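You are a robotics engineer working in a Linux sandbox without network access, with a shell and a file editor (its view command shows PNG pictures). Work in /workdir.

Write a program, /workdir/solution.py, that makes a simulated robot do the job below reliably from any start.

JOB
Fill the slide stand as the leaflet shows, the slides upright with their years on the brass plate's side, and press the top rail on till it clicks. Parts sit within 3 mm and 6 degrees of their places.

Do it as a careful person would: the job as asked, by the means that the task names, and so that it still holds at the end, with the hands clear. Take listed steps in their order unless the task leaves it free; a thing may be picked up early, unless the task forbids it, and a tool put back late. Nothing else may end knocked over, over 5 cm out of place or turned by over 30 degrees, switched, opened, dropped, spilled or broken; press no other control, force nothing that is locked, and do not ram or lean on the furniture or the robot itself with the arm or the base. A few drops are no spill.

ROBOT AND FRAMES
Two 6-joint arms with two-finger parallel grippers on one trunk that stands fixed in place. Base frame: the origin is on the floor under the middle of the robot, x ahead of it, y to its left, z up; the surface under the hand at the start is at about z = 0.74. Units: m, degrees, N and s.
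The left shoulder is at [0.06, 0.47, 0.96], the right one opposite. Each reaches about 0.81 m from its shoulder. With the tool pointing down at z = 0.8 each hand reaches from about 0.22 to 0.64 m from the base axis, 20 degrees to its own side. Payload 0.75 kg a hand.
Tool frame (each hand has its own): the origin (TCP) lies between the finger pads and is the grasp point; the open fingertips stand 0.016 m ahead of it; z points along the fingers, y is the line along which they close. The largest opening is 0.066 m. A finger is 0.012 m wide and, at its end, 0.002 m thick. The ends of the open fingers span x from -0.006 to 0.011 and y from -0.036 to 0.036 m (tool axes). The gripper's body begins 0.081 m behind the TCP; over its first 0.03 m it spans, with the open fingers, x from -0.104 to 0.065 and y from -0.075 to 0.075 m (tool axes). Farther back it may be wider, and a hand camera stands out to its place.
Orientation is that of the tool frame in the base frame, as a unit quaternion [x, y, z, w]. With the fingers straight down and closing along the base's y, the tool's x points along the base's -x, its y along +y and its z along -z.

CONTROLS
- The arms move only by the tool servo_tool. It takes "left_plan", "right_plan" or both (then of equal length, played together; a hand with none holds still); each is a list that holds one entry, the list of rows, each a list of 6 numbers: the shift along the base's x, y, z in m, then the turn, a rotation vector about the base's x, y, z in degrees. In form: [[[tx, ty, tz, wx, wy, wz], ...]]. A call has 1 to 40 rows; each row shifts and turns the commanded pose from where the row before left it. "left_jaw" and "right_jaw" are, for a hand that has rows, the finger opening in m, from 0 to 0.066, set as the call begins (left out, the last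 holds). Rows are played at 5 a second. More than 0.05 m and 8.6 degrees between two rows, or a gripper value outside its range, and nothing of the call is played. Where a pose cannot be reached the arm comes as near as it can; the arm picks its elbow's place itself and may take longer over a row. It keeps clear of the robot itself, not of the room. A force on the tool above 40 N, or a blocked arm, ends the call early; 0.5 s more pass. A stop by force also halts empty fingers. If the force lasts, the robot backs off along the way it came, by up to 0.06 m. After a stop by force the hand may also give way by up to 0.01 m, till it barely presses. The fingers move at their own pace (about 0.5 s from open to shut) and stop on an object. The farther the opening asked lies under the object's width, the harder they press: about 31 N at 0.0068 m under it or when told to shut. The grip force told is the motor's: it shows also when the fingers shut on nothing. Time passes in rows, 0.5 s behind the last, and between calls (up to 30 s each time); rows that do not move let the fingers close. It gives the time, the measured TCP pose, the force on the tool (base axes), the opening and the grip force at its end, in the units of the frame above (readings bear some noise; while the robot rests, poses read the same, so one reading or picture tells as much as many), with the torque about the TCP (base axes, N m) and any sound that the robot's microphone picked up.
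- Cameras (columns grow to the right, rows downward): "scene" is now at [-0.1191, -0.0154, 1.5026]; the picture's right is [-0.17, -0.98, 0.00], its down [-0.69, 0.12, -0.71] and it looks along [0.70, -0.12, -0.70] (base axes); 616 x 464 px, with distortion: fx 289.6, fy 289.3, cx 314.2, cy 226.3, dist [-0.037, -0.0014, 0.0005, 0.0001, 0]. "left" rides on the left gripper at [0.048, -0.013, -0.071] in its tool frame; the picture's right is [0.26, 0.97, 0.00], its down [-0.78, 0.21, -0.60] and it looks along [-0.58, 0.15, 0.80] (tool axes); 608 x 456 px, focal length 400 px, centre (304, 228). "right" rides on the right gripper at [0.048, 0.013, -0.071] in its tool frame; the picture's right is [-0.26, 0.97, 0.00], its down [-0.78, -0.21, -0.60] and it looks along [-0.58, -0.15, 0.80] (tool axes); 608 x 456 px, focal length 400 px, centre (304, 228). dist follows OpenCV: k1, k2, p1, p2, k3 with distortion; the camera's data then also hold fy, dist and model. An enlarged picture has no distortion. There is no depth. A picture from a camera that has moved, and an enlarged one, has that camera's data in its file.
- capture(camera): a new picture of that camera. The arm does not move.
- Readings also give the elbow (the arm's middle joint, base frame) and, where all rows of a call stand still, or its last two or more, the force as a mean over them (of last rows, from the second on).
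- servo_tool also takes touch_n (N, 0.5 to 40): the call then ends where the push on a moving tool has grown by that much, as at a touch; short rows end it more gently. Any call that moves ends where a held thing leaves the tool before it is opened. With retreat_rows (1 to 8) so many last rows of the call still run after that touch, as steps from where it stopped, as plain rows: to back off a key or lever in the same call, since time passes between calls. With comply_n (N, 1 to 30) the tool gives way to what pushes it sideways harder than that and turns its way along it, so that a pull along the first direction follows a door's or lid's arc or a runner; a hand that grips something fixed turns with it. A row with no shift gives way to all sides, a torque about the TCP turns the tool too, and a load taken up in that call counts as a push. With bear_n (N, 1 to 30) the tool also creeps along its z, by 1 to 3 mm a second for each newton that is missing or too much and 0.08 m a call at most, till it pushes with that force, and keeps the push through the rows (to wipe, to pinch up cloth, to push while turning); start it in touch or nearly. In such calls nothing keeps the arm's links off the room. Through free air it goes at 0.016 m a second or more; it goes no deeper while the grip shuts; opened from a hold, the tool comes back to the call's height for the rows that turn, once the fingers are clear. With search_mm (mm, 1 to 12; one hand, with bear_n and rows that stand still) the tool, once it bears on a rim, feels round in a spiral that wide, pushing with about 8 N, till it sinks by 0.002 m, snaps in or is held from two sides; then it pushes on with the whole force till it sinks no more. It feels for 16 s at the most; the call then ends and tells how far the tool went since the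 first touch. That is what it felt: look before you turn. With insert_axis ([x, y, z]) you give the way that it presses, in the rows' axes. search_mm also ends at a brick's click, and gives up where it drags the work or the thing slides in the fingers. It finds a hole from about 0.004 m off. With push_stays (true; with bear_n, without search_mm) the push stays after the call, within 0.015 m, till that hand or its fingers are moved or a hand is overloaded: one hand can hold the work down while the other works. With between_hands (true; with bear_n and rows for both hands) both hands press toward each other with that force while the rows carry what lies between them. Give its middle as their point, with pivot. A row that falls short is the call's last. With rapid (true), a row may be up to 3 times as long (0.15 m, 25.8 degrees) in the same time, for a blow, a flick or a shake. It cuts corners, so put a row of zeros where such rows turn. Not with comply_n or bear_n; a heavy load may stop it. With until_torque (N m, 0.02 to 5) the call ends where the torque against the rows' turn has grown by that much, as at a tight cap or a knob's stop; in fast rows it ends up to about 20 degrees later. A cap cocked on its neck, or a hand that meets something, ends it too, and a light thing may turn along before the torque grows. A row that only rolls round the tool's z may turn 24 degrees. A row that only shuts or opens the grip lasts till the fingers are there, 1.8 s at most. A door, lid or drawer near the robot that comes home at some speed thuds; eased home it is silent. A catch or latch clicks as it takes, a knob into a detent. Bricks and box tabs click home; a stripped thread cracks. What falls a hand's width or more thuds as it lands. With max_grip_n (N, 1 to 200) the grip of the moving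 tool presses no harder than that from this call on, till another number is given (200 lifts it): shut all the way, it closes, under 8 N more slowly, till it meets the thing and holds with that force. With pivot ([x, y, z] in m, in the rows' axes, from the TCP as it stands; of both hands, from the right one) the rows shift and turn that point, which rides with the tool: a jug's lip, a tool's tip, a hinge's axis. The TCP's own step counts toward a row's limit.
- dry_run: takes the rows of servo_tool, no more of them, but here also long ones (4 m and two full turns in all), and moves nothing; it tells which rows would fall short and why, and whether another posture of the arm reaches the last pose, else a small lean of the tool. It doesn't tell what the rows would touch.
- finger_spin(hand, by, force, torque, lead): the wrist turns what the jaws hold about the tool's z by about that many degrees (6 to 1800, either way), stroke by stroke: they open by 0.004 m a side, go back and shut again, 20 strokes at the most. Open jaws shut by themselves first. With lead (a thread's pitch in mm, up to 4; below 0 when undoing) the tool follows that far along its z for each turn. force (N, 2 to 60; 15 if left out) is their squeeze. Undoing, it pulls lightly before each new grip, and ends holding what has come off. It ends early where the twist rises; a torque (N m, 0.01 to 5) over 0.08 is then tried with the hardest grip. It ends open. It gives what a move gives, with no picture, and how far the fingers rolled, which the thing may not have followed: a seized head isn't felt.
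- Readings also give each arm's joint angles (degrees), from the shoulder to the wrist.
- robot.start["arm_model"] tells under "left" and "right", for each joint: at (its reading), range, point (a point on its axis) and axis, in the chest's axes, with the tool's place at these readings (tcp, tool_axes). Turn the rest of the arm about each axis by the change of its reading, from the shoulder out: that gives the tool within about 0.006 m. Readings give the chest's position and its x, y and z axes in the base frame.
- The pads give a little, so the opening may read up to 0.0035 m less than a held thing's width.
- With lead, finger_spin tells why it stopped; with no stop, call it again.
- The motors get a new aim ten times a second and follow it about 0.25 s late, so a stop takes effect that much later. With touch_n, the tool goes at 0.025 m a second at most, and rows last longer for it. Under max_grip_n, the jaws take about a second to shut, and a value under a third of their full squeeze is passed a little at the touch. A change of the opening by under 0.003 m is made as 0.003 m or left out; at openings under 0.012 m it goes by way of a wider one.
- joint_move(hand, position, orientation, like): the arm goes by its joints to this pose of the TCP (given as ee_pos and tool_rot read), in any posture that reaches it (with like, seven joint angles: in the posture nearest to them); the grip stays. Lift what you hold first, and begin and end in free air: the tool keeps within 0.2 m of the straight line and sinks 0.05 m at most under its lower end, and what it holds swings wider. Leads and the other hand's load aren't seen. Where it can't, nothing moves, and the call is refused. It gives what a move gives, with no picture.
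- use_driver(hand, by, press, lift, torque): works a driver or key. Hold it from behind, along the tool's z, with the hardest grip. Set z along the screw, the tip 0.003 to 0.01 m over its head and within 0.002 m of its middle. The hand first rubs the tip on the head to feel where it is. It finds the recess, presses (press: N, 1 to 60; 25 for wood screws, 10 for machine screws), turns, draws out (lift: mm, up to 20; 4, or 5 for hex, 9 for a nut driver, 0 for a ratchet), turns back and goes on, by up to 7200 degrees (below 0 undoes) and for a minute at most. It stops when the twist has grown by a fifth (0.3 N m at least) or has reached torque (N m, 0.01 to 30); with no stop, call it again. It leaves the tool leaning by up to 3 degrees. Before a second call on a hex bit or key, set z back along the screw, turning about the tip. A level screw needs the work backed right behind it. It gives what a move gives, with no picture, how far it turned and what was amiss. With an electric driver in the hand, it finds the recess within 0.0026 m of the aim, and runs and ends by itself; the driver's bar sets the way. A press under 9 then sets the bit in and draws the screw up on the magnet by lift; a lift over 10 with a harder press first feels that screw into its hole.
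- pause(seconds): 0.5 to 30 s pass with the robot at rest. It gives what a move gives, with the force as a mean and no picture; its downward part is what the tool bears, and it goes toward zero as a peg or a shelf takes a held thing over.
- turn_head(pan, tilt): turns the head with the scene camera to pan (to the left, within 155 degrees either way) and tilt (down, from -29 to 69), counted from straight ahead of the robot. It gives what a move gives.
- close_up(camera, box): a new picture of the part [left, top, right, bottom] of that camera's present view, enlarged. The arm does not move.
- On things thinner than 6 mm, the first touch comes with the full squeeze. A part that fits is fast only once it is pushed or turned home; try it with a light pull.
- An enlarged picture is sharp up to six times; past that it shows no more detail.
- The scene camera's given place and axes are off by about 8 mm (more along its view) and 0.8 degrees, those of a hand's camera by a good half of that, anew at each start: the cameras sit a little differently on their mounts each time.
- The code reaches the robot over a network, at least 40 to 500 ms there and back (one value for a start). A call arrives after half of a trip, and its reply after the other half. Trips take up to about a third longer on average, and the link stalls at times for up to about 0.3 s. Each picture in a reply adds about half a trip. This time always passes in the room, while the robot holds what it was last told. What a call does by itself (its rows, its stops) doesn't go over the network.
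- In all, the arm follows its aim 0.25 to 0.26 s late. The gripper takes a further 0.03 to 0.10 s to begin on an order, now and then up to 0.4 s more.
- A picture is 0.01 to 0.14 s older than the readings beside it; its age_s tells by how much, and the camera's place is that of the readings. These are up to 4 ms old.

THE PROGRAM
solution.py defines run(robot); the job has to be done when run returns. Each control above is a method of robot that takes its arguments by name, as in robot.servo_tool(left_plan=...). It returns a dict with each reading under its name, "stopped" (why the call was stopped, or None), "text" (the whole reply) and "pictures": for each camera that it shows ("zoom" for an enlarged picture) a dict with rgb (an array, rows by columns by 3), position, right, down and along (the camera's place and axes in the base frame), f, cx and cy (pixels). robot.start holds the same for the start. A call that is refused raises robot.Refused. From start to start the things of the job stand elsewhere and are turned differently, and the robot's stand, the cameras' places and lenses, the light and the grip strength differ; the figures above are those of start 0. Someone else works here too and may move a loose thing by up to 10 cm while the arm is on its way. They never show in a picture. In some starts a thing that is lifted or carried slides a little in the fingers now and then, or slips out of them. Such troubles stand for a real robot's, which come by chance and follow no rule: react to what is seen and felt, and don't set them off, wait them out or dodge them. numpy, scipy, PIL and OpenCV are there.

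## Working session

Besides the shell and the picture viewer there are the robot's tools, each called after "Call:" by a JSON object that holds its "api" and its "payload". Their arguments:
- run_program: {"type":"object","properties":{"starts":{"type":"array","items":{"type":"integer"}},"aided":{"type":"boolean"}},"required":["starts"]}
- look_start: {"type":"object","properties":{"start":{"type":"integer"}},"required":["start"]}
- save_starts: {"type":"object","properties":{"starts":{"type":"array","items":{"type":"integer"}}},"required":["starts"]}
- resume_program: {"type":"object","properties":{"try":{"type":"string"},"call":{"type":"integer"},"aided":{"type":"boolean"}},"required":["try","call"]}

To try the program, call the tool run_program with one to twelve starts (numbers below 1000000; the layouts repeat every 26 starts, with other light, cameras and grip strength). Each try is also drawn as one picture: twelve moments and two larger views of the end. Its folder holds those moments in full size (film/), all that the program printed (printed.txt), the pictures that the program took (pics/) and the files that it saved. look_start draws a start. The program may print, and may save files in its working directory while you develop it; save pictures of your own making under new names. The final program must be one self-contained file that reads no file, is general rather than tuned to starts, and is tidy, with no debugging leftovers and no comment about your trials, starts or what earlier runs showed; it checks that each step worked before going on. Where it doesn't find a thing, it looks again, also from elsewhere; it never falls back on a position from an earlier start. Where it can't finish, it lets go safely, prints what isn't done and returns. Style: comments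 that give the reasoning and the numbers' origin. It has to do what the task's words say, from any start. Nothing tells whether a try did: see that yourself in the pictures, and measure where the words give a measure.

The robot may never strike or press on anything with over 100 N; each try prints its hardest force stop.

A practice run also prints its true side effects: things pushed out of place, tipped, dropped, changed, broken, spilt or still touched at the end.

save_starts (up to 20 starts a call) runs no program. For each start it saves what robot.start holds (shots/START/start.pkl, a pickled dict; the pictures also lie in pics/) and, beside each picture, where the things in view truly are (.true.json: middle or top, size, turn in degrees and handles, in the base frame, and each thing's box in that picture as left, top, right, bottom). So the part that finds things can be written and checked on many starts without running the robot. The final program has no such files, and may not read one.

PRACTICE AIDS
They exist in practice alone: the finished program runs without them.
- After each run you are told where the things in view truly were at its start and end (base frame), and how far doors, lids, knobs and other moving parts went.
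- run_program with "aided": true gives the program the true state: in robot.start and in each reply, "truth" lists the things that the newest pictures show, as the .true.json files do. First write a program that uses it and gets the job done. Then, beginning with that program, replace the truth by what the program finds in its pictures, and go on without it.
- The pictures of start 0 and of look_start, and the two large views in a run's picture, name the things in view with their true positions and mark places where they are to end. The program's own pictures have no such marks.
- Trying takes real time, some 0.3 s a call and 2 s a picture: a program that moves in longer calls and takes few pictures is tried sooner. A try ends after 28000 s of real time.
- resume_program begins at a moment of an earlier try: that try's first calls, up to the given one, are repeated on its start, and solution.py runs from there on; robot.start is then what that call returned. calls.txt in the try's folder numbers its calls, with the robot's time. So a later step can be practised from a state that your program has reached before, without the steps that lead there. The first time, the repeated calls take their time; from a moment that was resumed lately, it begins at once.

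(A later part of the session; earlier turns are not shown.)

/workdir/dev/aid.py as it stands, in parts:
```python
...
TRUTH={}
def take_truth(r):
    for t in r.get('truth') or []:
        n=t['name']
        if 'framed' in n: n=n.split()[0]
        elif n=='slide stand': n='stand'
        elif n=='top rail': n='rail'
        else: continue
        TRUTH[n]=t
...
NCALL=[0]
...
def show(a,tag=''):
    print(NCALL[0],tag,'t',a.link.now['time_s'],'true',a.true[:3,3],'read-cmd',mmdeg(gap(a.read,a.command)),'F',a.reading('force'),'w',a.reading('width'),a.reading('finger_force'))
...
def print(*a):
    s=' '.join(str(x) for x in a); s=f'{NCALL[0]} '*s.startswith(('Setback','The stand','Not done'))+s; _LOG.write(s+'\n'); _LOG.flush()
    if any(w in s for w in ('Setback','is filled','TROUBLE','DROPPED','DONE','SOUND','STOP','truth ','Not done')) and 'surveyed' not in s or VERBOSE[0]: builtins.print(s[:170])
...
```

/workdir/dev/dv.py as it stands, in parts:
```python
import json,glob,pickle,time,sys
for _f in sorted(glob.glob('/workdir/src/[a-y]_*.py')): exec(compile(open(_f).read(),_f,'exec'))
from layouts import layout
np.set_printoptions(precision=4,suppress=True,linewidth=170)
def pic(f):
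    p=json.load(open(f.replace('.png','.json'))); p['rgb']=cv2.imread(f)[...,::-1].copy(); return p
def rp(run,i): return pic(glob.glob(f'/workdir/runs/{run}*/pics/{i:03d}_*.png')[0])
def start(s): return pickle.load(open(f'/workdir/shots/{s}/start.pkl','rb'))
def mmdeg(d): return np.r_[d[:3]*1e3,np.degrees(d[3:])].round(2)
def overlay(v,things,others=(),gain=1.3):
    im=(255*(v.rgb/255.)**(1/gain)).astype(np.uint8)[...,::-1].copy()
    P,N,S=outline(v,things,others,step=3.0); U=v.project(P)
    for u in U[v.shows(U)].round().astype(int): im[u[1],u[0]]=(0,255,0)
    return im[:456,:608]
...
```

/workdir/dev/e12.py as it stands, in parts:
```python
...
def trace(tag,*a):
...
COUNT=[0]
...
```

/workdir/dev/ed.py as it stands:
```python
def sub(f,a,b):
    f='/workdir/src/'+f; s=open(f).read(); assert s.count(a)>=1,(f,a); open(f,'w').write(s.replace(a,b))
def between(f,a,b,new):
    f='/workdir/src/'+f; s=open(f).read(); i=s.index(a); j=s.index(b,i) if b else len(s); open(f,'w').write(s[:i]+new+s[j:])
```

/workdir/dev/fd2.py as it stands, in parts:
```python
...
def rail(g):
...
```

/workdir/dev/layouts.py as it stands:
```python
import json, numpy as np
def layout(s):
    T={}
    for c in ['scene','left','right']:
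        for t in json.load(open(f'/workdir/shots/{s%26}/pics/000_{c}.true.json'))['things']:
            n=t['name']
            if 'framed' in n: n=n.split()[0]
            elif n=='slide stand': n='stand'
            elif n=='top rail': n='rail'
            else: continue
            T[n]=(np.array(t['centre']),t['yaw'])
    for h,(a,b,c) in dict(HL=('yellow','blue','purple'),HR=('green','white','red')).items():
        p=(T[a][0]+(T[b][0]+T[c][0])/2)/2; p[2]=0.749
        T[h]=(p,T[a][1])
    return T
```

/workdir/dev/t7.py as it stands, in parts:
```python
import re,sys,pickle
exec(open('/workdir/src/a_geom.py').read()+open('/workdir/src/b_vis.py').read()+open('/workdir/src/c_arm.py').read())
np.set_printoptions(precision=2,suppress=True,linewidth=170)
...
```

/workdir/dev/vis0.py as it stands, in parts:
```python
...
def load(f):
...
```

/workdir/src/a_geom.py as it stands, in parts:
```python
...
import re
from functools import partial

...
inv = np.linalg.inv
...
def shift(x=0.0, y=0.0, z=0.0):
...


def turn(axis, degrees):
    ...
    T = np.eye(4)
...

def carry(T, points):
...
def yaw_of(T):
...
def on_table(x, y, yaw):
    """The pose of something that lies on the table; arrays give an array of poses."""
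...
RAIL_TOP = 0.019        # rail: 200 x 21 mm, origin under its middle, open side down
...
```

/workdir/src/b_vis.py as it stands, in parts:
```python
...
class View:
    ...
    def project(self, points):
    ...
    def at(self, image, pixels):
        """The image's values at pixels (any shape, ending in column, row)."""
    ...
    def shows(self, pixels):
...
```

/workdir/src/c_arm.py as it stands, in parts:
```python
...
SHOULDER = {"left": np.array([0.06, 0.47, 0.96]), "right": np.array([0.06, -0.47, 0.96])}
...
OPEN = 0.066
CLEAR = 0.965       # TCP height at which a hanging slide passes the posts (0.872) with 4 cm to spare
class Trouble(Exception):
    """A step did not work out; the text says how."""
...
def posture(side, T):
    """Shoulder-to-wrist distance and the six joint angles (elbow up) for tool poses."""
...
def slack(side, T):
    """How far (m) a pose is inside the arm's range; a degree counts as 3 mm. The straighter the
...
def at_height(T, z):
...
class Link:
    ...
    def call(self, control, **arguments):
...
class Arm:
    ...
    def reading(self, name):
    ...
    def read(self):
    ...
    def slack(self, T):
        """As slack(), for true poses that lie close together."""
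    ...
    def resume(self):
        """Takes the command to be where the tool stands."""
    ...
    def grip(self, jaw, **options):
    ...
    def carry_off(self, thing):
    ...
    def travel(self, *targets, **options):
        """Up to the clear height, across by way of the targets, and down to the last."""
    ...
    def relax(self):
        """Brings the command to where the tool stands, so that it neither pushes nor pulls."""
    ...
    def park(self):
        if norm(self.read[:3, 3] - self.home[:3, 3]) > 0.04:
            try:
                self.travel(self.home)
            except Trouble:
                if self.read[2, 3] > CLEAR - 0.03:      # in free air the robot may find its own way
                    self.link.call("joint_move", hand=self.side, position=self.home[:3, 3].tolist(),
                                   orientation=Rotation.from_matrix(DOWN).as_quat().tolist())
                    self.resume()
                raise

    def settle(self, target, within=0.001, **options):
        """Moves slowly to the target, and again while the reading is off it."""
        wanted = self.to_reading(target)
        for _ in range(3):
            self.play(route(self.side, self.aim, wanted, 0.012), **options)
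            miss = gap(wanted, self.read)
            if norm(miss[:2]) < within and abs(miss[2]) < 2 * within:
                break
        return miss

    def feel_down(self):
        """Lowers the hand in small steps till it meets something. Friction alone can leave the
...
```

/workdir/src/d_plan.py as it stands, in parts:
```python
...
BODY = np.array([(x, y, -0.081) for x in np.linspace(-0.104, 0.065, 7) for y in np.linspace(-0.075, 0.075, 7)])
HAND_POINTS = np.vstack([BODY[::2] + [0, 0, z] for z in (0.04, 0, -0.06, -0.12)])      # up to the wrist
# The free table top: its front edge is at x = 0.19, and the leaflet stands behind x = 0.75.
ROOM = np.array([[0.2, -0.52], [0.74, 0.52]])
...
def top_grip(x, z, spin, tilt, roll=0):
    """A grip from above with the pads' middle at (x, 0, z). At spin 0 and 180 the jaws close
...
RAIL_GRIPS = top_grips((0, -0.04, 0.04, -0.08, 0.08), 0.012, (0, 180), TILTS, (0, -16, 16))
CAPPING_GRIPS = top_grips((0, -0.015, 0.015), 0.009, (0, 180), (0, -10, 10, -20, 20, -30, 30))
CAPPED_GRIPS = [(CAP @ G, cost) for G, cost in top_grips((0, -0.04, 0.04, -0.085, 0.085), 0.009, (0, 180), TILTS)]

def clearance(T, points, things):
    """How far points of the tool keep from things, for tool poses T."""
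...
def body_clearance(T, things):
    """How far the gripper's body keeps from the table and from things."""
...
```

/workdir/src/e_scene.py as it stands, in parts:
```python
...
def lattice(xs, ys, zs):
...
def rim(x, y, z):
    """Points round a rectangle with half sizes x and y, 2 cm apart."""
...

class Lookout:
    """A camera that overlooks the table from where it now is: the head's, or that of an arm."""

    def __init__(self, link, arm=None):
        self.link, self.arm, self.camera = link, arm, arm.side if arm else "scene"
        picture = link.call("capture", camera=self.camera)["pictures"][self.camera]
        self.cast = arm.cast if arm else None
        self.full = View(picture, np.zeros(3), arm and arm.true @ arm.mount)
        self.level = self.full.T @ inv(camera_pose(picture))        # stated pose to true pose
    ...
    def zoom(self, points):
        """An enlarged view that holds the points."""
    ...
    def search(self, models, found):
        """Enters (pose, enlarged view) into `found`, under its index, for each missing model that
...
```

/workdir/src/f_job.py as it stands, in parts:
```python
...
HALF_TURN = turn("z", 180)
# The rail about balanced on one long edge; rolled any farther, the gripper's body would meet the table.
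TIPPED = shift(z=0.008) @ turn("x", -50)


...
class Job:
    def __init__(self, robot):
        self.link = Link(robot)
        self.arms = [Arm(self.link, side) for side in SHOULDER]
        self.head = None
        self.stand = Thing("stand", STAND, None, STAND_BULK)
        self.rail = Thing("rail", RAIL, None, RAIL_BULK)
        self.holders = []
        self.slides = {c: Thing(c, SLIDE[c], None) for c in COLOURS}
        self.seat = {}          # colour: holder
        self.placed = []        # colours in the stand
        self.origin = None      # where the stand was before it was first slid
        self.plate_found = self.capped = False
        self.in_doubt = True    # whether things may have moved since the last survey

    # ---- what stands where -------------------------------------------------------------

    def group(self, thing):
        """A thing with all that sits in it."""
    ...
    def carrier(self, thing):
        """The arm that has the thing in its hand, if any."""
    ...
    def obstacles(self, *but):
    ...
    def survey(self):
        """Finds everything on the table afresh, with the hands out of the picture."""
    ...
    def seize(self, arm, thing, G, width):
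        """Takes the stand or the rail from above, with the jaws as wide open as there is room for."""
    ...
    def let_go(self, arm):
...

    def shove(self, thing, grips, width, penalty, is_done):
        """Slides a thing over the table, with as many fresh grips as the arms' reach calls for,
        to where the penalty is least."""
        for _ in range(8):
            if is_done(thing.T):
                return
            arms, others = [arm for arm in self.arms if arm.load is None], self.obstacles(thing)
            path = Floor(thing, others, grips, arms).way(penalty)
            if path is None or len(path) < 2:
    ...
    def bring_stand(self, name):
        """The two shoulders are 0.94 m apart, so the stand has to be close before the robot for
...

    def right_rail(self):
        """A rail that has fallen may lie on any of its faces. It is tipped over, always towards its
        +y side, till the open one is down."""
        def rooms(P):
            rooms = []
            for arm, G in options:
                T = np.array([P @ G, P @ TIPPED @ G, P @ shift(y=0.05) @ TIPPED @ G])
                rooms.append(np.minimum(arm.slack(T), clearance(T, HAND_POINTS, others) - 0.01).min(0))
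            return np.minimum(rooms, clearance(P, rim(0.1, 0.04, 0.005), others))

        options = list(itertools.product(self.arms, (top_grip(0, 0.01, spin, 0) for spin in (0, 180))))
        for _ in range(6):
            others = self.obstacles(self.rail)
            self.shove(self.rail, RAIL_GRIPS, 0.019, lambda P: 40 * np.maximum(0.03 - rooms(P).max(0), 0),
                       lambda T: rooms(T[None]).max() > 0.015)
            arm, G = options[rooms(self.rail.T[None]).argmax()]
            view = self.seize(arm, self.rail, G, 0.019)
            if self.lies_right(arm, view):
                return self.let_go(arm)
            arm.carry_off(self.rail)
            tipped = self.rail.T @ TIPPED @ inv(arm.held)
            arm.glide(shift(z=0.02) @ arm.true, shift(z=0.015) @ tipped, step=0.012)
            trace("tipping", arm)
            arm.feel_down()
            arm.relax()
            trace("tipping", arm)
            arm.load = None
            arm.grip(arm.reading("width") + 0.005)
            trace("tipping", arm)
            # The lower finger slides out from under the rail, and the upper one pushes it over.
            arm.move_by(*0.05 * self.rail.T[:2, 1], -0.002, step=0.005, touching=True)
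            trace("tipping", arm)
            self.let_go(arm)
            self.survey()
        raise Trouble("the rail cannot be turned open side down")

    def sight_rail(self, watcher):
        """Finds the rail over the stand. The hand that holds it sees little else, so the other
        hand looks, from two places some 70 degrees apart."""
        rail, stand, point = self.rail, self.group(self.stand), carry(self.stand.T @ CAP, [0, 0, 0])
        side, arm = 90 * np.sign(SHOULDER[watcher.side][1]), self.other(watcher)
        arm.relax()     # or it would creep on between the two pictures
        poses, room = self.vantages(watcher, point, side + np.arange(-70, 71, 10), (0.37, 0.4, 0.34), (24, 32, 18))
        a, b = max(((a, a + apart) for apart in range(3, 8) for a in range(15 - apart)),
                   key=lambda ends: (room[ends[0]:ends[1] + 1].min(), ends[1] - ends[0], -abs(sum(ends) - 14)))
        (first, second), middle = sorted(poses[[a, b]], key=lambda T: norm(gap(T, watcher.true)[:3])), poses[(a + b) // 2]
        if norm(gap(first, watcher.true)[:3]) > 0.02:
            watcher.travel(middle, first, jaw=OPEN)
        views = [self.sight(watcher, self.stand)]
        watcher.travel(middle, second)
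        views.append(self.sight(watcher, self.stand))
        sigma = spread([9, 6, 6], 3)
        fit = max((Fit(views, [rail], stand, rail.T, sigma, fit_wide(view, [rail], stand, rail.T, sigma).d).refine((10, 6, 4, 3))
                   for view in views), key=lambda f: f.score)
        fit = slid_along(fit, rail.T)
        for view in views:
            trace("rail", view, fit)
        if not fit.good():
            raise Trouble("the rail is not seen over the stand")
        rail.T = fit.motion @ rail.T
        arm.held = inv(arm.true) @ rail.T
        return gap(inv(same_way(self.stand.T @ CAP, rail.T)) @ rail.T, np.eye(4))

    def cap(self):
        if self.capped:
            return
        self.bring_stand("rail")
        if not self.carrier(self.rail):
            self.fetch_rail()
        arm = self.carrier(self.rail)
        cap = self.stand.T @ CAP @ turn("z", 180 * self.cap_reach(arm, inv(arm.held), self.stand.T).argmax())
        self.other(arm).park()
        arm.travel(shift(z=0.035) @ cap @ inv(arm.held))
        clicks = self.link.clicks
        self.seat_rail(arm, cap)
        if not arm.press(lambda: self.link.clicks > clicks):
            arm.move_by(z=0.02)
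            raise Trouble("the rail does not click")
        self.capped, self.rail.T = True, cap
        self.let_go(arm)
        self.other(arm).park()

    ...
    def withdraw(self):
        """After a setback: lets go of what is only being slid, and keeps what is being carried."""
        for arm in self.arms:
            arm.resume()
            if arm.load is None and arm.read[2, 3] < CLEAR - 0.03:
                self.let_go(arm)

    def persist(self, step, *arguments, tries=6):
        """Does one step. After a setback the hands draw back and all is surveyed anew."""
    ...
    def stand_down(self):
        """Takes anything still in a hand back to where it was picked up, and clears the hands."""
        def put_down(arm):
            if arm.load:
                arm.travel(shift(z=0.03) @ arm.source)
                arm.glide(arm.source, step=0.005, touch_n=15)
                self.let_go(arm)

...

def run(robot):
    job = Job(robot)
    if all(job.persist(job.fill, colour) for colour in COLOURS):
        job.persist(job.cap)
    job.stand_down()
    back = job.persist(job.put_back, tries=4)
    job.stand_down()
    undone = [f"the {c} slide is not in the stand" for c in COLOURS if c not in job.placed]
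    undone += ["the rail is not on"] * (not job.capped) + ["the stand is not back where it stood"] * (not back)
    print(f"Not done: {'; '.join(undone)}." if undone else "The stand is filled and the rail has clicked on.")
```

```bash
cd /workdir/dev; cat > p.py <<'E'
from ed import *
between('f_job.py','    def right_rail(self):','    def sight_rail(self, watcher):','''    def right_rail(self):
        """A rail that has fallen may lie on any of its faces. It is given quarter turns, all the
        same way round, till the open one is down."""
        def rooms(P, options):
            things, T = self.obstacles(self.rail), [P @ G for _, G in options]
            rooms = [np.minimum(arm.slack(tool), body_clearance(tool, things) - 0.01) for (arm, _), tool in zip(options, T)]
            return np.minimum(rooms, clearance(P, rim(0.1, 0.02, 0.005), things))

        ways = list(itertools.product(self.arms, END_GRIPS))
        for _ in range(5):
            self.shove(self.rail, RAIL_GRIPS, 0.02, lambda P: 40 * np.maximum(0.025 - rooms(P, ways).max(0), 0),
                       lambda T: rooms(T[None], ways).max() > 0.008)
            arm, G = ways[rooms(self.rail.T[None], ways).argmax()]
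            view = self.seize(arm, self.rail, G, 0.02)
            trace("lies", arm, view, self.rail)
            # On its side, the rail measures 16 to 17 mm between the pads, otherwise 19.4 or more.
            if arm.reading("width") > 0.0185 and not shows_hollow(view, self.rail):
                self.rail_fell = False
                return self.let_go(arm)
            arm.carry_off(self.rail)
            arm, G = self.pass_rail(arm, G)
            places = on_table(*lattice(np.arange(0.3, 0.6, 0.02), np.arange(-0.4, 0.4, 0.02), range(0, 360, 15)).T)
            place = places[rooms(places, [(arm, G)]).argmax()]
            trace("place", arm, place[:2, 3], yaw_of(place))
            arm.travel(shift(z=0.03) @ place @ G)
            arm.feel_down()
            arm.relax()
            self.let_go(arm)
            self.rail.T = place
            self.survey()
        raise Trouble("the rail cannot be turned open side down")

    def pass_rail(self, giver, G):
        """Hands the rail over in the air. Each hand leans 45 degrees to its own side, so the
        taker gets the other two faces. Returns the taker and its grip."""
        taker, middle = self.other(giver), shift(z=RAIL_TOP / 2)
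        axis = shift(0.37, 0, 0.95) @ turn("z", 90 - 90 * np.sign(SHOULDER[giver.side][1]))
        before, after = (axis @ turn("x", lean) @ inv(middle) for lean in (-45, 45))
        giver.travel(before @ G)
        # The two arms' readings may differ by a centimetre, so the taker reaches 5 mm deeper.
        G = HALF_TURN @ G
        taker.travel(after @ G @ shift(z=-0.06), jaw=OPEN)
        trace("passing", giver, taker)
        taker.settle(after @ G @ shift(z=0.005), 0.002)
        trace("passing", giver, taker)
        if taker.grip(0) < 0.012:
            raise Trouble("the other hand misses the rail")
        trace("passing", giver, taker)
        self.rail.T, source = after, giver.source
        taker.carry_off(self.rail)
        self.let_go(giver)
        giver.park()
        trace("passing", giver, taker)
        return taker, G

''')
sub('f_job.py','''# The rail about balanced on one long edge; rolled any farther, the gripper's body would meet the table.
TIPPED = shift(z=0.008) @ turn("x", -50)
''','')
sub('f_job.py','''        self.plate_found = self.capped = False''','''        self.plate_found = self.capped = self.rail_fell = False''')
sub('d_plan.py','''HAND_POINTS = np.vstack([BODY[::2] + [0, 0, z] for z in (0.04, 0, -0.06, -0.12)])      # up to the wrist
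''','')
sub('d_plan.py','''CAPPED_GRIPS =''','''# With a hand at each end, and the cameras facing each other, the grippers' bodies are 2 cm apart.
END_GRIPS = [way @ top_grip(0.075, 0.007, 0, 0) for way in (np.eye(4), turn("z", 180))]
CAPPED_GRIPS =''')
sub('e_scene.py','''class Lookout:''','''def shows_hollow(view, rail):
    """Whether the rail's open side is up. Its inner walls are then darker than its floor by 0.45
    or more, while a plain face varies by 0.15 at most."""
    pixels = view.project(carry(rail.T, lattice(np.linspace(-0.09, 0.09, 60), np.linspace(-0.008, 0.008, 33), [RAIL_TOP])))
    pixels = pixels.reshape(60, 33, 2)
    across = np.median(view.at(view.light, pixels)[view.shows(pixels).all(1)], axis=0)
    trace("hollow", float(np.median(across[10:23]) - across.min()))
    return np.median(across[10:23]) - across.min() > 0.3


class Lookout:''')
E
python3 p.py; cat > t28.py <<'E'
exec(open('dv.py').read())
exec(open('/workdir/src/f_job.py').read())
for G in END_GRIPS: print(G[:3,3],G[:3,0], 'cam',carry(G,[0.048,0,-0.071]))
for side in SHOULDER:
  other=[s for s in SHOULDER if s!=side][0]
  for x in (0.33,0.37,0.41):
   for z in (0.93,0.97):
    axis = shift(x, 0, z) @ turn("z", 90 - 90 * np.sign(SHOULDER[side][1]))
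    b,a=(axis @ turn("x", lean) @ shift(z=-0.0095) for lean in (-45, 45))
    for G in END_GRIPS:
        A,B=b@G,a@HALF_TURN@G
        print(side,x,z,'giver x',A[0,3].round(2),round(slack(side,A),3),posture(side,A)[1].round(),'taker',round(slack(other,B),3),round(slack(other,B@shift(z=-.06)),3),posture(other,B)[1].round())
  break
E
python3 t28.py
```

```text
[0.078 0.    0.018] [-1.  0.  0.] cam [0.03  0.    0.089]
[-0.078  0.     0.018] [ 1. -0.  0.] cam [-0.03   0.     0.089]
left 0.33 0.93 giver x 0.41 0.088 [-43.  29.  84. -48.  44. -14.] taker 0.016 0.026 [  59.   13.  110.   54.   27. -163.]
left 0.33 0.93 giver x 0.25 0.016 [-59.  13. 110. -54.  27. 163.] taker 0.088 0.103 [43. 29. 84. 48. 44. 14.]
left 0.33 0.97 giver x 0.41 0.1 [-43.  26.  80. -44.  49. -20.] taker 0.035 0.047 [  59.    9.  107.   44.   31. -152.]
left 0.33 0.97 giver x 0.25 0.035 [-59.   9. 107. -44.  31. 152.] taker 0.1 0.111 [43. 26. 80. 44. 49. 20.]
left 0.37 0.93 giver x 0.45 0.082 [-40.  35.  74. -46.  49. -16.] taker 0.015 0.023 [  54.   16.  105.   53.   31. -166.]
left 0.37 0.93 giver x 0.29 0.015 [-54.  16. 105. -53.  31. 166.] taker 0.082 0.095 [40. 35. 74. 46. 49. 16.]
left 0.37 0.97 giver x 0.45 0.071 [-40.  33.  70. -42.  54. -21.] taker 0.033 0.042 [  54.   13.  101.   45.   36. -156.]
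left 0.37 0.97 giver x 0.29 0.033 [-54.  13. 101. -45.  36. 156.] taker 0.071 0.081 [40. 33. 70. 42. 54. 21.]
left 0.41 0.93 giver x 0.49 0.051 [-37.  42.  61. -44.  55. -18.] taker 0.015 0.02 [  50.   20.   99.   52.   36. -167.]
left 0.41 0.93 giver x 0.33 0.015 [-50.  20.  99. -52.  36. 167.] taker 0.051 0.064 [37. 42. 61. 44. 55. 18.]
left 0.41 0.97 giver x 0.49 0.041 [-37.  40.  57. -41.  60. -23.] taker 0.032 0.038 [  50.   17.   95.   45.   40. -158.]
left 0.41 0.97 giver x 0.33 0.032 [-50.  17.  95. -45.  40. 158.] taker 0.041 0.051 [37. 40. 57. 41. 60. 23.]
```

```bash
cd /workdir; grep -h "out of reach" runs/*/texts.txt | sed 's/row [0-9]*//g; s/short by.*//' | sort | uniq -c | sort -rn; python3 - <<'E'
import glob,re,numpy as np
from scipy.spatial.transform import Rotation as R
for f in sorted(glob.glob('/workdir/runs/*/texts.txt')):
    for b in open(f).read().split('--- ')[1:]:
        m=re.search(r'(\w+) hand out of reach.*would meet(.*)',b)
        if m:
            s=m.group(1); g=lambda n:np.array(eval(re.search(s+'_'+n+r': (\[.*\])',b).group(1)))
            p=g('ee_pos'); z=R.from_quat(g('tool_rot')).as_matrix()[:,2]
            print(f.split('/')[-2],b.split()[0],s,p,'wrist',(p-0.2*z).round(3),g('joint angles'),g('elbow'),m.group(2)[-34:])
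E
```

```text
     21 right hand out of reach, approached as far as the arm can:  (: the arm would meet the other arm; 
     12 right hand out of reach, approached as far as the arm can:  (: the arm would meet the robot's body; 
      6 left hand out of reach, approached as far as the arm can:  (: the arm would meet the robot's body; 
      5 left hand out of reach, approached as far as the arm can:  (: joint 5 at its end (1 is at the shoulder); 
      2 left hand out of reach, approached as far as the arm can:  (: the arm would meet the other arm; 
      1 right hand out of reach, approached as far as the arm can:  (: the arm is stretched; 
012_start7 56 right [ 0.3524 -0.029   0.9661] wrist [ 0.328 -0.08   1.158] [ 55.6  24.3   0.   75.5   2.6  64.  -23.3] [ 0.16   -0.3232  1.2091]  short by 0.027 m and 5.0 degrees)
012_start7 58 right [ 0.3551 -0.0274  0.9662] wrist [ 0.327 -0.082  1.157] [ 55.5  23.9   0.   76.4   2.3  61.9 -22. ] [ 0.1599 -0.325   1.21  ]  short by 0.011 m and 1.0 degrees)
012_start7 59 right [ 0.3555 -0.0275  0.9657] wrist [ 0.327 -0.081  1.156] [ 55.5  24.1   0.   76.2   2.4  62.2 -21.9] [ 0.16   -0.3241  1.2101]  short by 0.006 m and 1.0 degrees)
012_start7 60 right [ 0.3561 -0.0267  0.9658] wrist [ 0.328 -0.081  1.156] [ 55.5  24.3   0.   75.9   2.4  62.4 -22.3] [ 0.1609 -0.324   1.209 ]  short by 0.004 m and 0.0 degrees)
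012_start7 62 right [ 0.3554 -0.0276  0.965 ] wrist [ 0.328 -0.08   1.156] [ 55.5  24.4   0.   75.8   2.4  62.8 -21.9] [ 0.161  -0.3229  1.209 ]  short by 0.006 m and 1.0 degrees)
012_start7 63 right [ 0.3547 -0.0273  0.965 ] wrist [ 0.328 -0.08   1.156] [ 55.5  24.4   0.   75.7   2.6  63.  -22.1] [ 0.161  -0.3229  1.209 ]  short by 0.004 m and 0.0 degrees)
012_start7 64 right [ 0.3545 -0.0278  0.9646] wrist [ 0.328 -0.08   1.156] [ 55.5  24.3   0.   75.9   2.7  62.8 -22.1] [ 0.161  -0.3239  1.2091]  short by 0.004 m and 0.0 degrees)
012_start7 66 right [ 0.3545 -0.0279  0.9649] wrist [ 0.329 -0.079  1.157] [ 55.5  24.7   0.   75.1   2.6  63.9 -22. ] [ 0.1621 -0.3221  1.2081] ; short by 0.01 m and 1.0 degrees)
012_start7 67 right [ 0.3558 -0.0274  0.9651] wrist [ 0.33  -0.079  1.157] [ 55.4  24.7   0.   75.1   2.4  63.6 -21.9] [ 0.1621 -0.3221  1.2081]  short by 0.008 m and 1.0 degrees)
012_start7 68 right [ 0.3557 -0.0276  0.965 ] wrist [ 0.33  -0.079  1.157] [ 55.4  24.8   0.   75.    2.4  63.8 -21.8] [ 0.1619 -0.3221  1.207 ]  short by 0.006 m and 1.0 degrees)
012_start7 70 right [ 0.3546 -0.0283  0.9646] wrist [ 0.33  -0.079  1.157] [ 55.4  24.8   0.   75.    2.5  64.2 -21.5] [ 0.1619 -0.3221  1.207 ]  short by 0.006 m and 1.0 degrees)
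012_start7 71 right [ 0.3552 -0.027   0.9652] wrist [ 0.33  -0.077  1.157] [ 55.4  25.1   0.   74.4   2.6  64.5 -22.2] [ 0.1629 -0.3211  1.206 ]  short by 0.008 m and 1.0 degrees)
012_start7 72 right [ 0.3551 -0.0273  0.965 ] wrist [ 0.331 -0.077  1.157] [ 55.4  25.2   0.   74.2   2.7  64.9 -22.2] [ 0.1629 -0.3211  1.206 ]  short by 0.009 m and 1.0 degrees)
012_start7 74 right [ 0.3557 -0.0278  0.9646] wrist [ 0.332 -0.077  1.157] [ 55.3  25.4   0.   73.9   2.7  65.2 -21.9] [ 0.1639 -0.32    1.2061]  short by 0.009 m and 1.0 degrees)
012_start7 75 right [ 0.3545 -0.0281  0.9646] wrist [ 0.331 -0.077  1.157] [ 55.3  25.3   0.   74.    2.9  65.3 -22. ] [ 0.1639 -0.32    1.2061]  short by 0.006 m and 1.0 degrees)
012_start7 76 right [ 0.3547 -0.0282  0.9645] wrist [ 0.332 -0.077  1.157] [ 55.3  25.3   0.   74.    2.8  65.3 -21.9] [ 0.1639 -0.32    1.2061]  short by 0.009 m and 1.0 degrees)
012_start7 78 right [ 0.354  -0.0284  0.9646] wrist [ 0.333 -0.077  1.157] [ 55.3  25.5   0.   73.7   3.   65.9 -22.1] [ 0.1641 -0.32    1.2051]  short by 0.009 m and 1.0 degrees)
012_start7 79 right [ 0.3546 -0.028   0.965 ] wrist [ 0.333 -0.076  1.158] [ 55.3  25.5   0.   73.5   3.   65.9 -22.3] [ 0.1639 -0.319   1.205 ]  short by 0.008 m and 1.0 degrees)
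012_start7 80 right [ 0.3549 -0.0278  0.9647] wrist [ 0.333 -0.076  1.158] [ 55.2  25.6   0.   73.6   3.1  65.8 -22.2] [ 0.1639 -0.319   1.205 ]  short by 0.009 m and 1.0 degrees)
012_start7 83 right [ 0.3452 -0.05    0.9781] wrist [ 0.326 -0.095  1.172] [ 54.7  21.1   0.   77.9   3.1  67.2 -16.6] [ 0.1541 -0.3371  1.219 ]  short by 0.016 m and 3.0 degrees)
012_start7 89 right [ 0.3439 -0.054   0.9773] wrist [ 0.332 -0.099  1.172] [ 53.7  21.1   0.   78.    5.3  68.3 -17.1] [ 0.157  -0.3379  1.2191]  short by 0.009 m and 2.0 degrees)
018_start106 324 left [0.3231 0.0922 0.9158] wrist [ 0.373 -0.     1.086] [ 56.4  49.    0.   45.9  -3.2 116.6   5.9] [0.2072 0.2489 1.112 ]  short by 0.015 m and 2.0 degrees)
018_start106 325 left [0.3231 0.0922 0.9158] wrist [ 0.373 -0.     1.086] [ 56.4  49.    0.   45.9  -3.2 116.6   5.9] [0.2072 0.2489 1.112 ]  short by 0.004 m and 0.0 degrees)
024_start5 52 right [0.1951 0.1314 0.8372] wrist [0.128 0.102 1.023] [ 83.2  55.9   0.   44.8 -19.8  69.4  73.1] [ 0.0931 -0.1902  1.079 ]  short by 0.024 m and 0.0 degrees)
024_start5 70 right [0.1972 0.1326 0.8324] wrist [0.13  0.104 1.019] [ 83.1  56.9   0.   43.7 -19.9  69.6  73.1] [ 0.094  -0.1881  1.074 ]  short by 0.022 m and 0.0 degrees)
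024_start5 89 right [0.1964 0.1306 0.8327] wrist [0.13  0.102 1.019] [ 83.   56.1   0.   45.2 -19.6  68.8  73.3] [ 0.094  -0.1899  1.0782]  short by 0.021 m and 0.0 degrees)
024_start5 110 right [0.1969 0.1334 0.8327] wrist [0.129 0.105 1.019] [ 83.1  57.1   0.   43.3 -19.8  69.7  72.8] [ 0.0941 -0.188   1.0731]  short by 0.021 m and 0.0 degrees)
024_start5 129 right [0.196  0.1311 0.8333] wrist [0.129 0.103 1.02 ] [ 83.1  56.4   0.   44.6 -19.7  69.3  73.2] [ 0.0939 -0.189   1.0771]  short by 0.023 m and 0.0 degrees)
024_start5 148 right [0.197  0.1316 0.8326] wrist [0.131 0.104 1.019] [ 82.9  56.6   0.   44.2 -19.3  69.4  72.8] [ 0.0948 -0.1889  1.075 ]  short by 0.019 m and 0.0 degrees)
024_start5 163 right [ 0.2443 -0.0649  0.8761] wrist [ 0.06  -0.061  0.954] [ 90.   32.7   0.  106.2 -73.5  73.7  61.5] [ 0.0599 -0.2581  1.1799]  short by 0.018 m and 0.0 degrees)
024_start5 170 right [0.1955 0.1286 0.8467] wrist [0.13  0.104 1.034] [ 83.1  56.    0.   42.5 -19.1  72.7  72.2] [ 0.0941 -0.19    1.0779]  short by 0.018 m and 0.0 degrees)
025_start5 34 left [0.3422 0.1901 0.7927] wrist [0.169 0.136 0.877] [ 71.8  39.4   0.  118.  -80.4  66.7  64.9] [0.134  0.2452 1.1541]  short by 0.007 m and 0.0 degrees)
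027_start126 60 right [ 0.3292 -0.0979  0.7611] wrist [ 0.177 -0.107  0.891] [  72.1   39.6    0.   111.7  -84.6   45.5 -127.4] [ 0.133  -0.245   1.1532]  short by 0.004 m and 0.0 degrees)
027_start13 147 left [0.3326 0.2503 0.7665] wrist [0.203 0.166 0.893] [  64.9   35.5    0.   122.3  -66.4   57.2 -116.4] [0.1541 0.268  1.17  ]  short by 0.004 m and 0.0 degrees)
027_start13 149 left [0.3361 0.2512 0.7728] wrist [0.204 0.165 0.896] [  64.7   34.9    0.   122.1  -66.4   58.3 -117. ] [0.154  0.271  1.1719]  short by 0.005 m and 0.0 degrees)
027_start13 151 left [0.3381 0.2524 0.7759] wrist [0.206 0.165 0.898] [  64.4   34.5    0.   122.2  -66.6   58.8 -117.4] [0.155  0.272  1.1729]  short by 0.007 m and 1.0 degrees)
027_start13 153 left [0.3396 0.2536 0.7787] wrist [0.207 0.165 0.9  ] [  64.2   34.3    0.   122.2  -66.7   59.3 -118.1] [0.1549 0.2739 1.1739]  short by 0.006 m and 1.0 degrees)
027_start13 154 left [0.3396 0.2536 0.7787] wrist [0.207 0.165 0.9  ] [  64.2   34.3    0.   122.2  -66.7   59.3 -118.1] [0.1549 0.2739 1.1739]  short by 0.006 m and 1.0 degrees)
027_start14 157 right [ 0.3097 -0.1138  0.7631] wrist [ 0.177 -0.034  0.89 ] [ 74.9  47.1   0.   93.2 -52.5  69.6  49.9] [ 0.1279 -0.219   1.1211]  short by 0.004 m and 0.0 degrees)
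027_start14 159 right [ 0.2901 -0.1002  0.8093] wrist [ 0.157 -0.019  0.935] [ 77.8  42.1   0.   91.9 -49.3  75.5  45.8] [ 0.1121 -0.23    1.143 ]  short by 0.005 m and 0.0 degrees)
027_start14 160 right [ 0.29   -0.0998  0.8098] wrist [ 0.157 -0.019  0.935] [ 77.8  42.    0.   91.8 -49.3  75.6  45.8] [ 0.1121 -0.23    1.143 ]  short by 0.006 m and 1.0 degrees)
```

```bash
cd /workdir/dev; cat > p.py <<'E'
from ed import *
between('f_job.py','        ways = list(itertools.product(self.arms, END_GRIPS))','    def sight_rail(self, watcher):','''        ways = list(itertools.product(self.arms, END_GRIPS))
        places = on_table(*lattice(np.arange(0.3, 0.6, 0.02), np.arange(-0.4, 0.4, 0.02), range(0, 360, 15)).T)
        for _ in range(5):
            if self.carrier(self.rail):
                self.put_down(self.carrier(self.rail))
                self.survey()
            self.shove(self.rail, RAIL_GRIPS, 0.02, lambda P: 40 * np.maximum(0.025 - rooms(P, ways).max(0), 0),
                       lambda T: rooms(T[None], ways).max() > 0.008)
            arm, G = ways[rooms(self.rail.T[None], ways).argmax()]
            view = self.seize(arm, self.rail, G, 0.02)
            trace("lies", arm, view, self.rail)
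            # On its side, the rail measures 16 to 17 mm between the pads, otherwise 19.4 or more.
            if arm.reading("width") > 0.0185 and not shows_hollow(view, self.rail):
                self.rail_fell = False
                return self.let_go(arm)
            arm.carry_off(self.rail)
            taker, taking = self.other(arm), HALF_TURN @ G
            self.pass_rail(arm, G, taking)
            taker.source = places[rooms(places, [(taker, taking)]).argmax()] @ taking
            self.let_go(arm)
            arm.park()
            trace("passing", arm, taker)
        raise Trouble("the rail cannot be turned open side down")

    def pass_rail(self, giver, G, taking):
        """Has the other hand take hold of the rail in the air. Each hand leans 45 degrees to its
        own side, so the taker gets the other two faces."""
        taker, axis = self.other(giver), shift(0.38, 0, 0.97) @ turn("z", 90 - 90 * np.sign(SHOULDER[giver.side][1]))
        before, after = (axis @ turn("x", lean) @ shift(z=-RAIL_TOP / 2) for lean in (-45, 45))
        giver.travel(before @ G)
        taker.travel(after @ taking @ shift(z=-0.06), jaw=OPEN)
        trace("passing", giver, taker)
        # The two arms' readings may differ by a centimetre, so the taker reaches 5 mm deeper.
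        taker.settle(after @ taking @ shift(z=0.005), 0.002)
        trace("passing", giver, taker)
        if taker.grip(0) < 0.012:
            raise Trouble("the other hand misses the rail")
        trace("passing", giver, taker)
        self.rail.T, giver.load = after, None
        taker.carry_off(self.rail)

''')
sub('f_job.py','''    def shove(self, thing,''','''    def put_down(self, arm):
        """Sets what the hand carries down at its source."""
        self.other(arm).park()
        arm.travel(shift(z=0.03) @ arm.source)
        arm.feel_down()
        arm.relax()
        arm.load.T = arm.source @ arm.held
        self.let_go(arm)

    def shove(self, thing,''')
between('f_job.py','        def put_down(arm):\n            if arm.load:','def run(robot):','''        loaded = [partial(self.put_down, arm) for arm in self.arms if arm.load]
        for step in [self.withdraw, *loaded] + [arm.park for arm in self.arms]:
            try:
                step()
            except (Trouble, self.link.robot.Refused) as trouble:
                print(f"Setback: {trouble}.")


''')
sub('f_job.py','''            if arm.load is None and arm.read[2, 3] < CLEAR - 0.03:
                self.let_go(arm)
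''','''            if arm.load is None and (arm.read[2, 3] < CLEAR - 0.03 or arm.reading("width") < 0.03):
                with suppress(Trouble):     # parking has another way out
                    self.let_go(arm)
''')
sub('f_job.py','''                self.in_doubt = True
        return False''','''                self.in_doubt = True
                self.rail_fell |= isinstance(trouble, Dropped) and trouble.thing is self.rail
        return False''')
sub('f_job.py','''        self.bring_stand("rail")
        if not self.carrier(self.rail):''','''        if self.rail_fell:
            self.right_rail()
        self.bring_stand("rail")
        if not self.carrier(self.rail):''')
sub('f_job.py','job.persist(job.cap)','job.persist(job.cap, tries=12)')
sub('a_geom.py','from functools import partial','from contextlib import suppress\nfrom functools import partial')
between('c_arm.py','                if self.read[2, 3] > CLEAR - 0.03:      # in free air','    def settle(','''                # The robot may find a way of its own: up first, and the next time home.
                T = self.home if self.read[2, 3] > CLEAR - 0.03 else at_height(self.read, CLEAR)
                self.link.call("joint_move", hand=self.side, position=T[:3, 3].tolist(), like=list(self.reading("joint angles")),
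                               orientation=Rotation.from_matrix(T[:3, :3]).as_quat().tolist())
                self.resume()
                raise

''')
sub('d_plan.py','(0, -0.015, 0.015), 0.009,','(0, -0.015, 0.015), 0.0075,')
E
python3 p.py; cat > e13.py <<'E'
_trace=trace
JOB=[None]; COUNT=[0]
def trace(tag,*a):
    if tag=='passing':
        for arm in a: show(arm,'passing '+arm.side)
        j=JOB[0]; j.head.zoom(lattice((0.25,0.5),(-0.12,0.12),[0.97])); print('   rail',TRUTH['rail']['centre'],TRUTH['rail']['yaw'],TRUTH['rail']['tilt'])
    elif tag=='lies':
        arm,v,rail=a; COUNT[0]+=1
        pickle.dump(dict(rgb=v.rgb.astype(np.uint8),light=v.light.astype(np.float16),free=v.free,camT=v.T,f=v.f,centre=v.centre,T=rail.T,tag='top',truth=TRUTH.get('rail')),open(f'rv_{NCALL[0]}.pkl','wb'))
        print('   truth',arm.side,'width',arm.reading('width'),TRUTH['rail']['tilt'],'hollow',_hollow(v,rail))
    else: _trace(tag,*a)
_hollow=shows_hollow
def shows_hollow(v,r): return COUNT[0]<2 or _hollow(v,r)
def run(robot):
    take_truth(robot.start); job=JOB[0]=Job(robot)
    job.persist(job.right_rail,tries=3); job.stand_down(); print('DONE')
E
cd ..; python3 dev/build.py aid.py e13.py; python3 -c "import solution"; rm -f log.txt
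```

```text
(no output)
```

Call:
{"api": "run_program", "payload": {"starts": [5,13], "aided": true}}

```text
start 5: the program ran to its end; ended at 175 s after 107 calls; force stops 0; side effects: none; picture: runs/028_start5/film.png
truly, at the start (base frame, m): slide stand middle [0.549, -0.02, 0.806], turned 46.0 degrees; red framed slide middle [0.47, -0.307, 0.773], turned -104.0 degrees; yellow framed slide middle [0.614, 0.254, 0.773], turned -58.0 degrees; blue framed slide middle [0.534, 0.249, 0.773], turned -58.0 degrees; green framed slide middle [0.547, -0.287, 0.773], turned -104.0 degrees; white framed slide middle [0.489, -0.233, 0.773], turned -104.0 degrees; purple framed slide middle [0.574, 0.185, 0.773], turned -58.0 degrees; top rail middle [0.383, 0.199, 0.749], turned 103.0 degrees; slide holder middle [0.513, -0.279, 0.749], turned -104.0 degrees; slide holder middle [0.584, 0.235, 0.749], turned -58.0 degrees
truly, at the end (base frame, m): slide stand middle [0.549, -0.02, 0.806], turned 46.0 degrees; red framed slide middle [0.47, -0.307, 0.773], turned -104.0 degrees; yellow framed slide middle [0.614, 0.254, 0.773], turned -58.0 degrees; blue framed slide middle [0.534, 0.249, 0.773], turned -58.0 degrees; green framed slide middle [0.547, -0.287, 0.773], turned -104.0 degrees; white framed slide middle [0.489, -0.233, 0.773], turned -104.0 degrees; purple framed slide middle [0.574, 0.185, 0.773], turned -58.0 degrees; top rail middle [0.307, -0.094, 0.75], turned 141.0 degrees; slide holder middle [0.513, -0.279, 0.749], turned -104.0 degrees
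   truth left width 0.0202 1 hollow False
67 Setback: the grip on the rail failed.
92 Setback: the grip on the rail failed.
104 Setback: the rail is not where it was.
DONE

start 13: the program ran to its end; ended at 328 s after 212 calls; force stops 0; side effects: none; picture: runs/028_start13/film.png
truly, at the start (base frame, m): slide stand middle [0.481, 0.009, 0.806], turned -39.0 degrees; red framed slide middle [0.375, -0.268, 0.773], turned -114.0 degrees; yellow framed slide middle [0.631, 0.272, 0.773], turned -93.0 degrees; blue framed slide middle [0.563, 0.314, 0.773], turned -93.0 degrees; green framed slide middle [0.454, -0.262, 0.773], turned -114.0 degrees; white framed slide middle [0.406, -0.199, 0.773], turned -114.0 degrees; purple framed slide middle [0.559, 0.238, 0.773], turned -93.0 degrees; top rail middle [0.407, 0.279, 0.749], turned 93.0 degrees; slide holder middle [0.596, 0.274, 0.749], turned -93.0 degrees; slide holder middle [0.422, -0.248, 0.749], turned -114.0 degrees
truly, at the end (base frame, m): slide stand middle [0.481, 0.009, 0.806], turned -39.0 degrees; red framed slide middle [0.375, -0.268, 0.773], turned -114.0 degrees; yellow framed slide middle [0.631, 0.272, 0.773], turned -93.0 degrees; blue framed slide middle [0.563, 0.314, 0.773], turned -93.0 degrees; green framed slide middle [0.454, -0.262, 0.773], turned -114.0 degrees; white framed slide middle [0.406, -0.199, 0.773], turned -114.0 degrees; purple framed slide middle [0.559, 0.238, 0.773], turned -93.0 degrees; top rail middle [0.301, 0.177, 0.749], turned -151.0 degrees; slide holder middle [0.422, -0.248, 0.749], turned -114.0 degrees
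   truth left width 0.0201 0 hollow False
62 Setback: the rail is not where it was.
   truth right width 0.0167 88 hollow False
161 Setback: the rail is nowhere to be seen.
212 Setback: the rail is nowhere to be seen.
DONE
```

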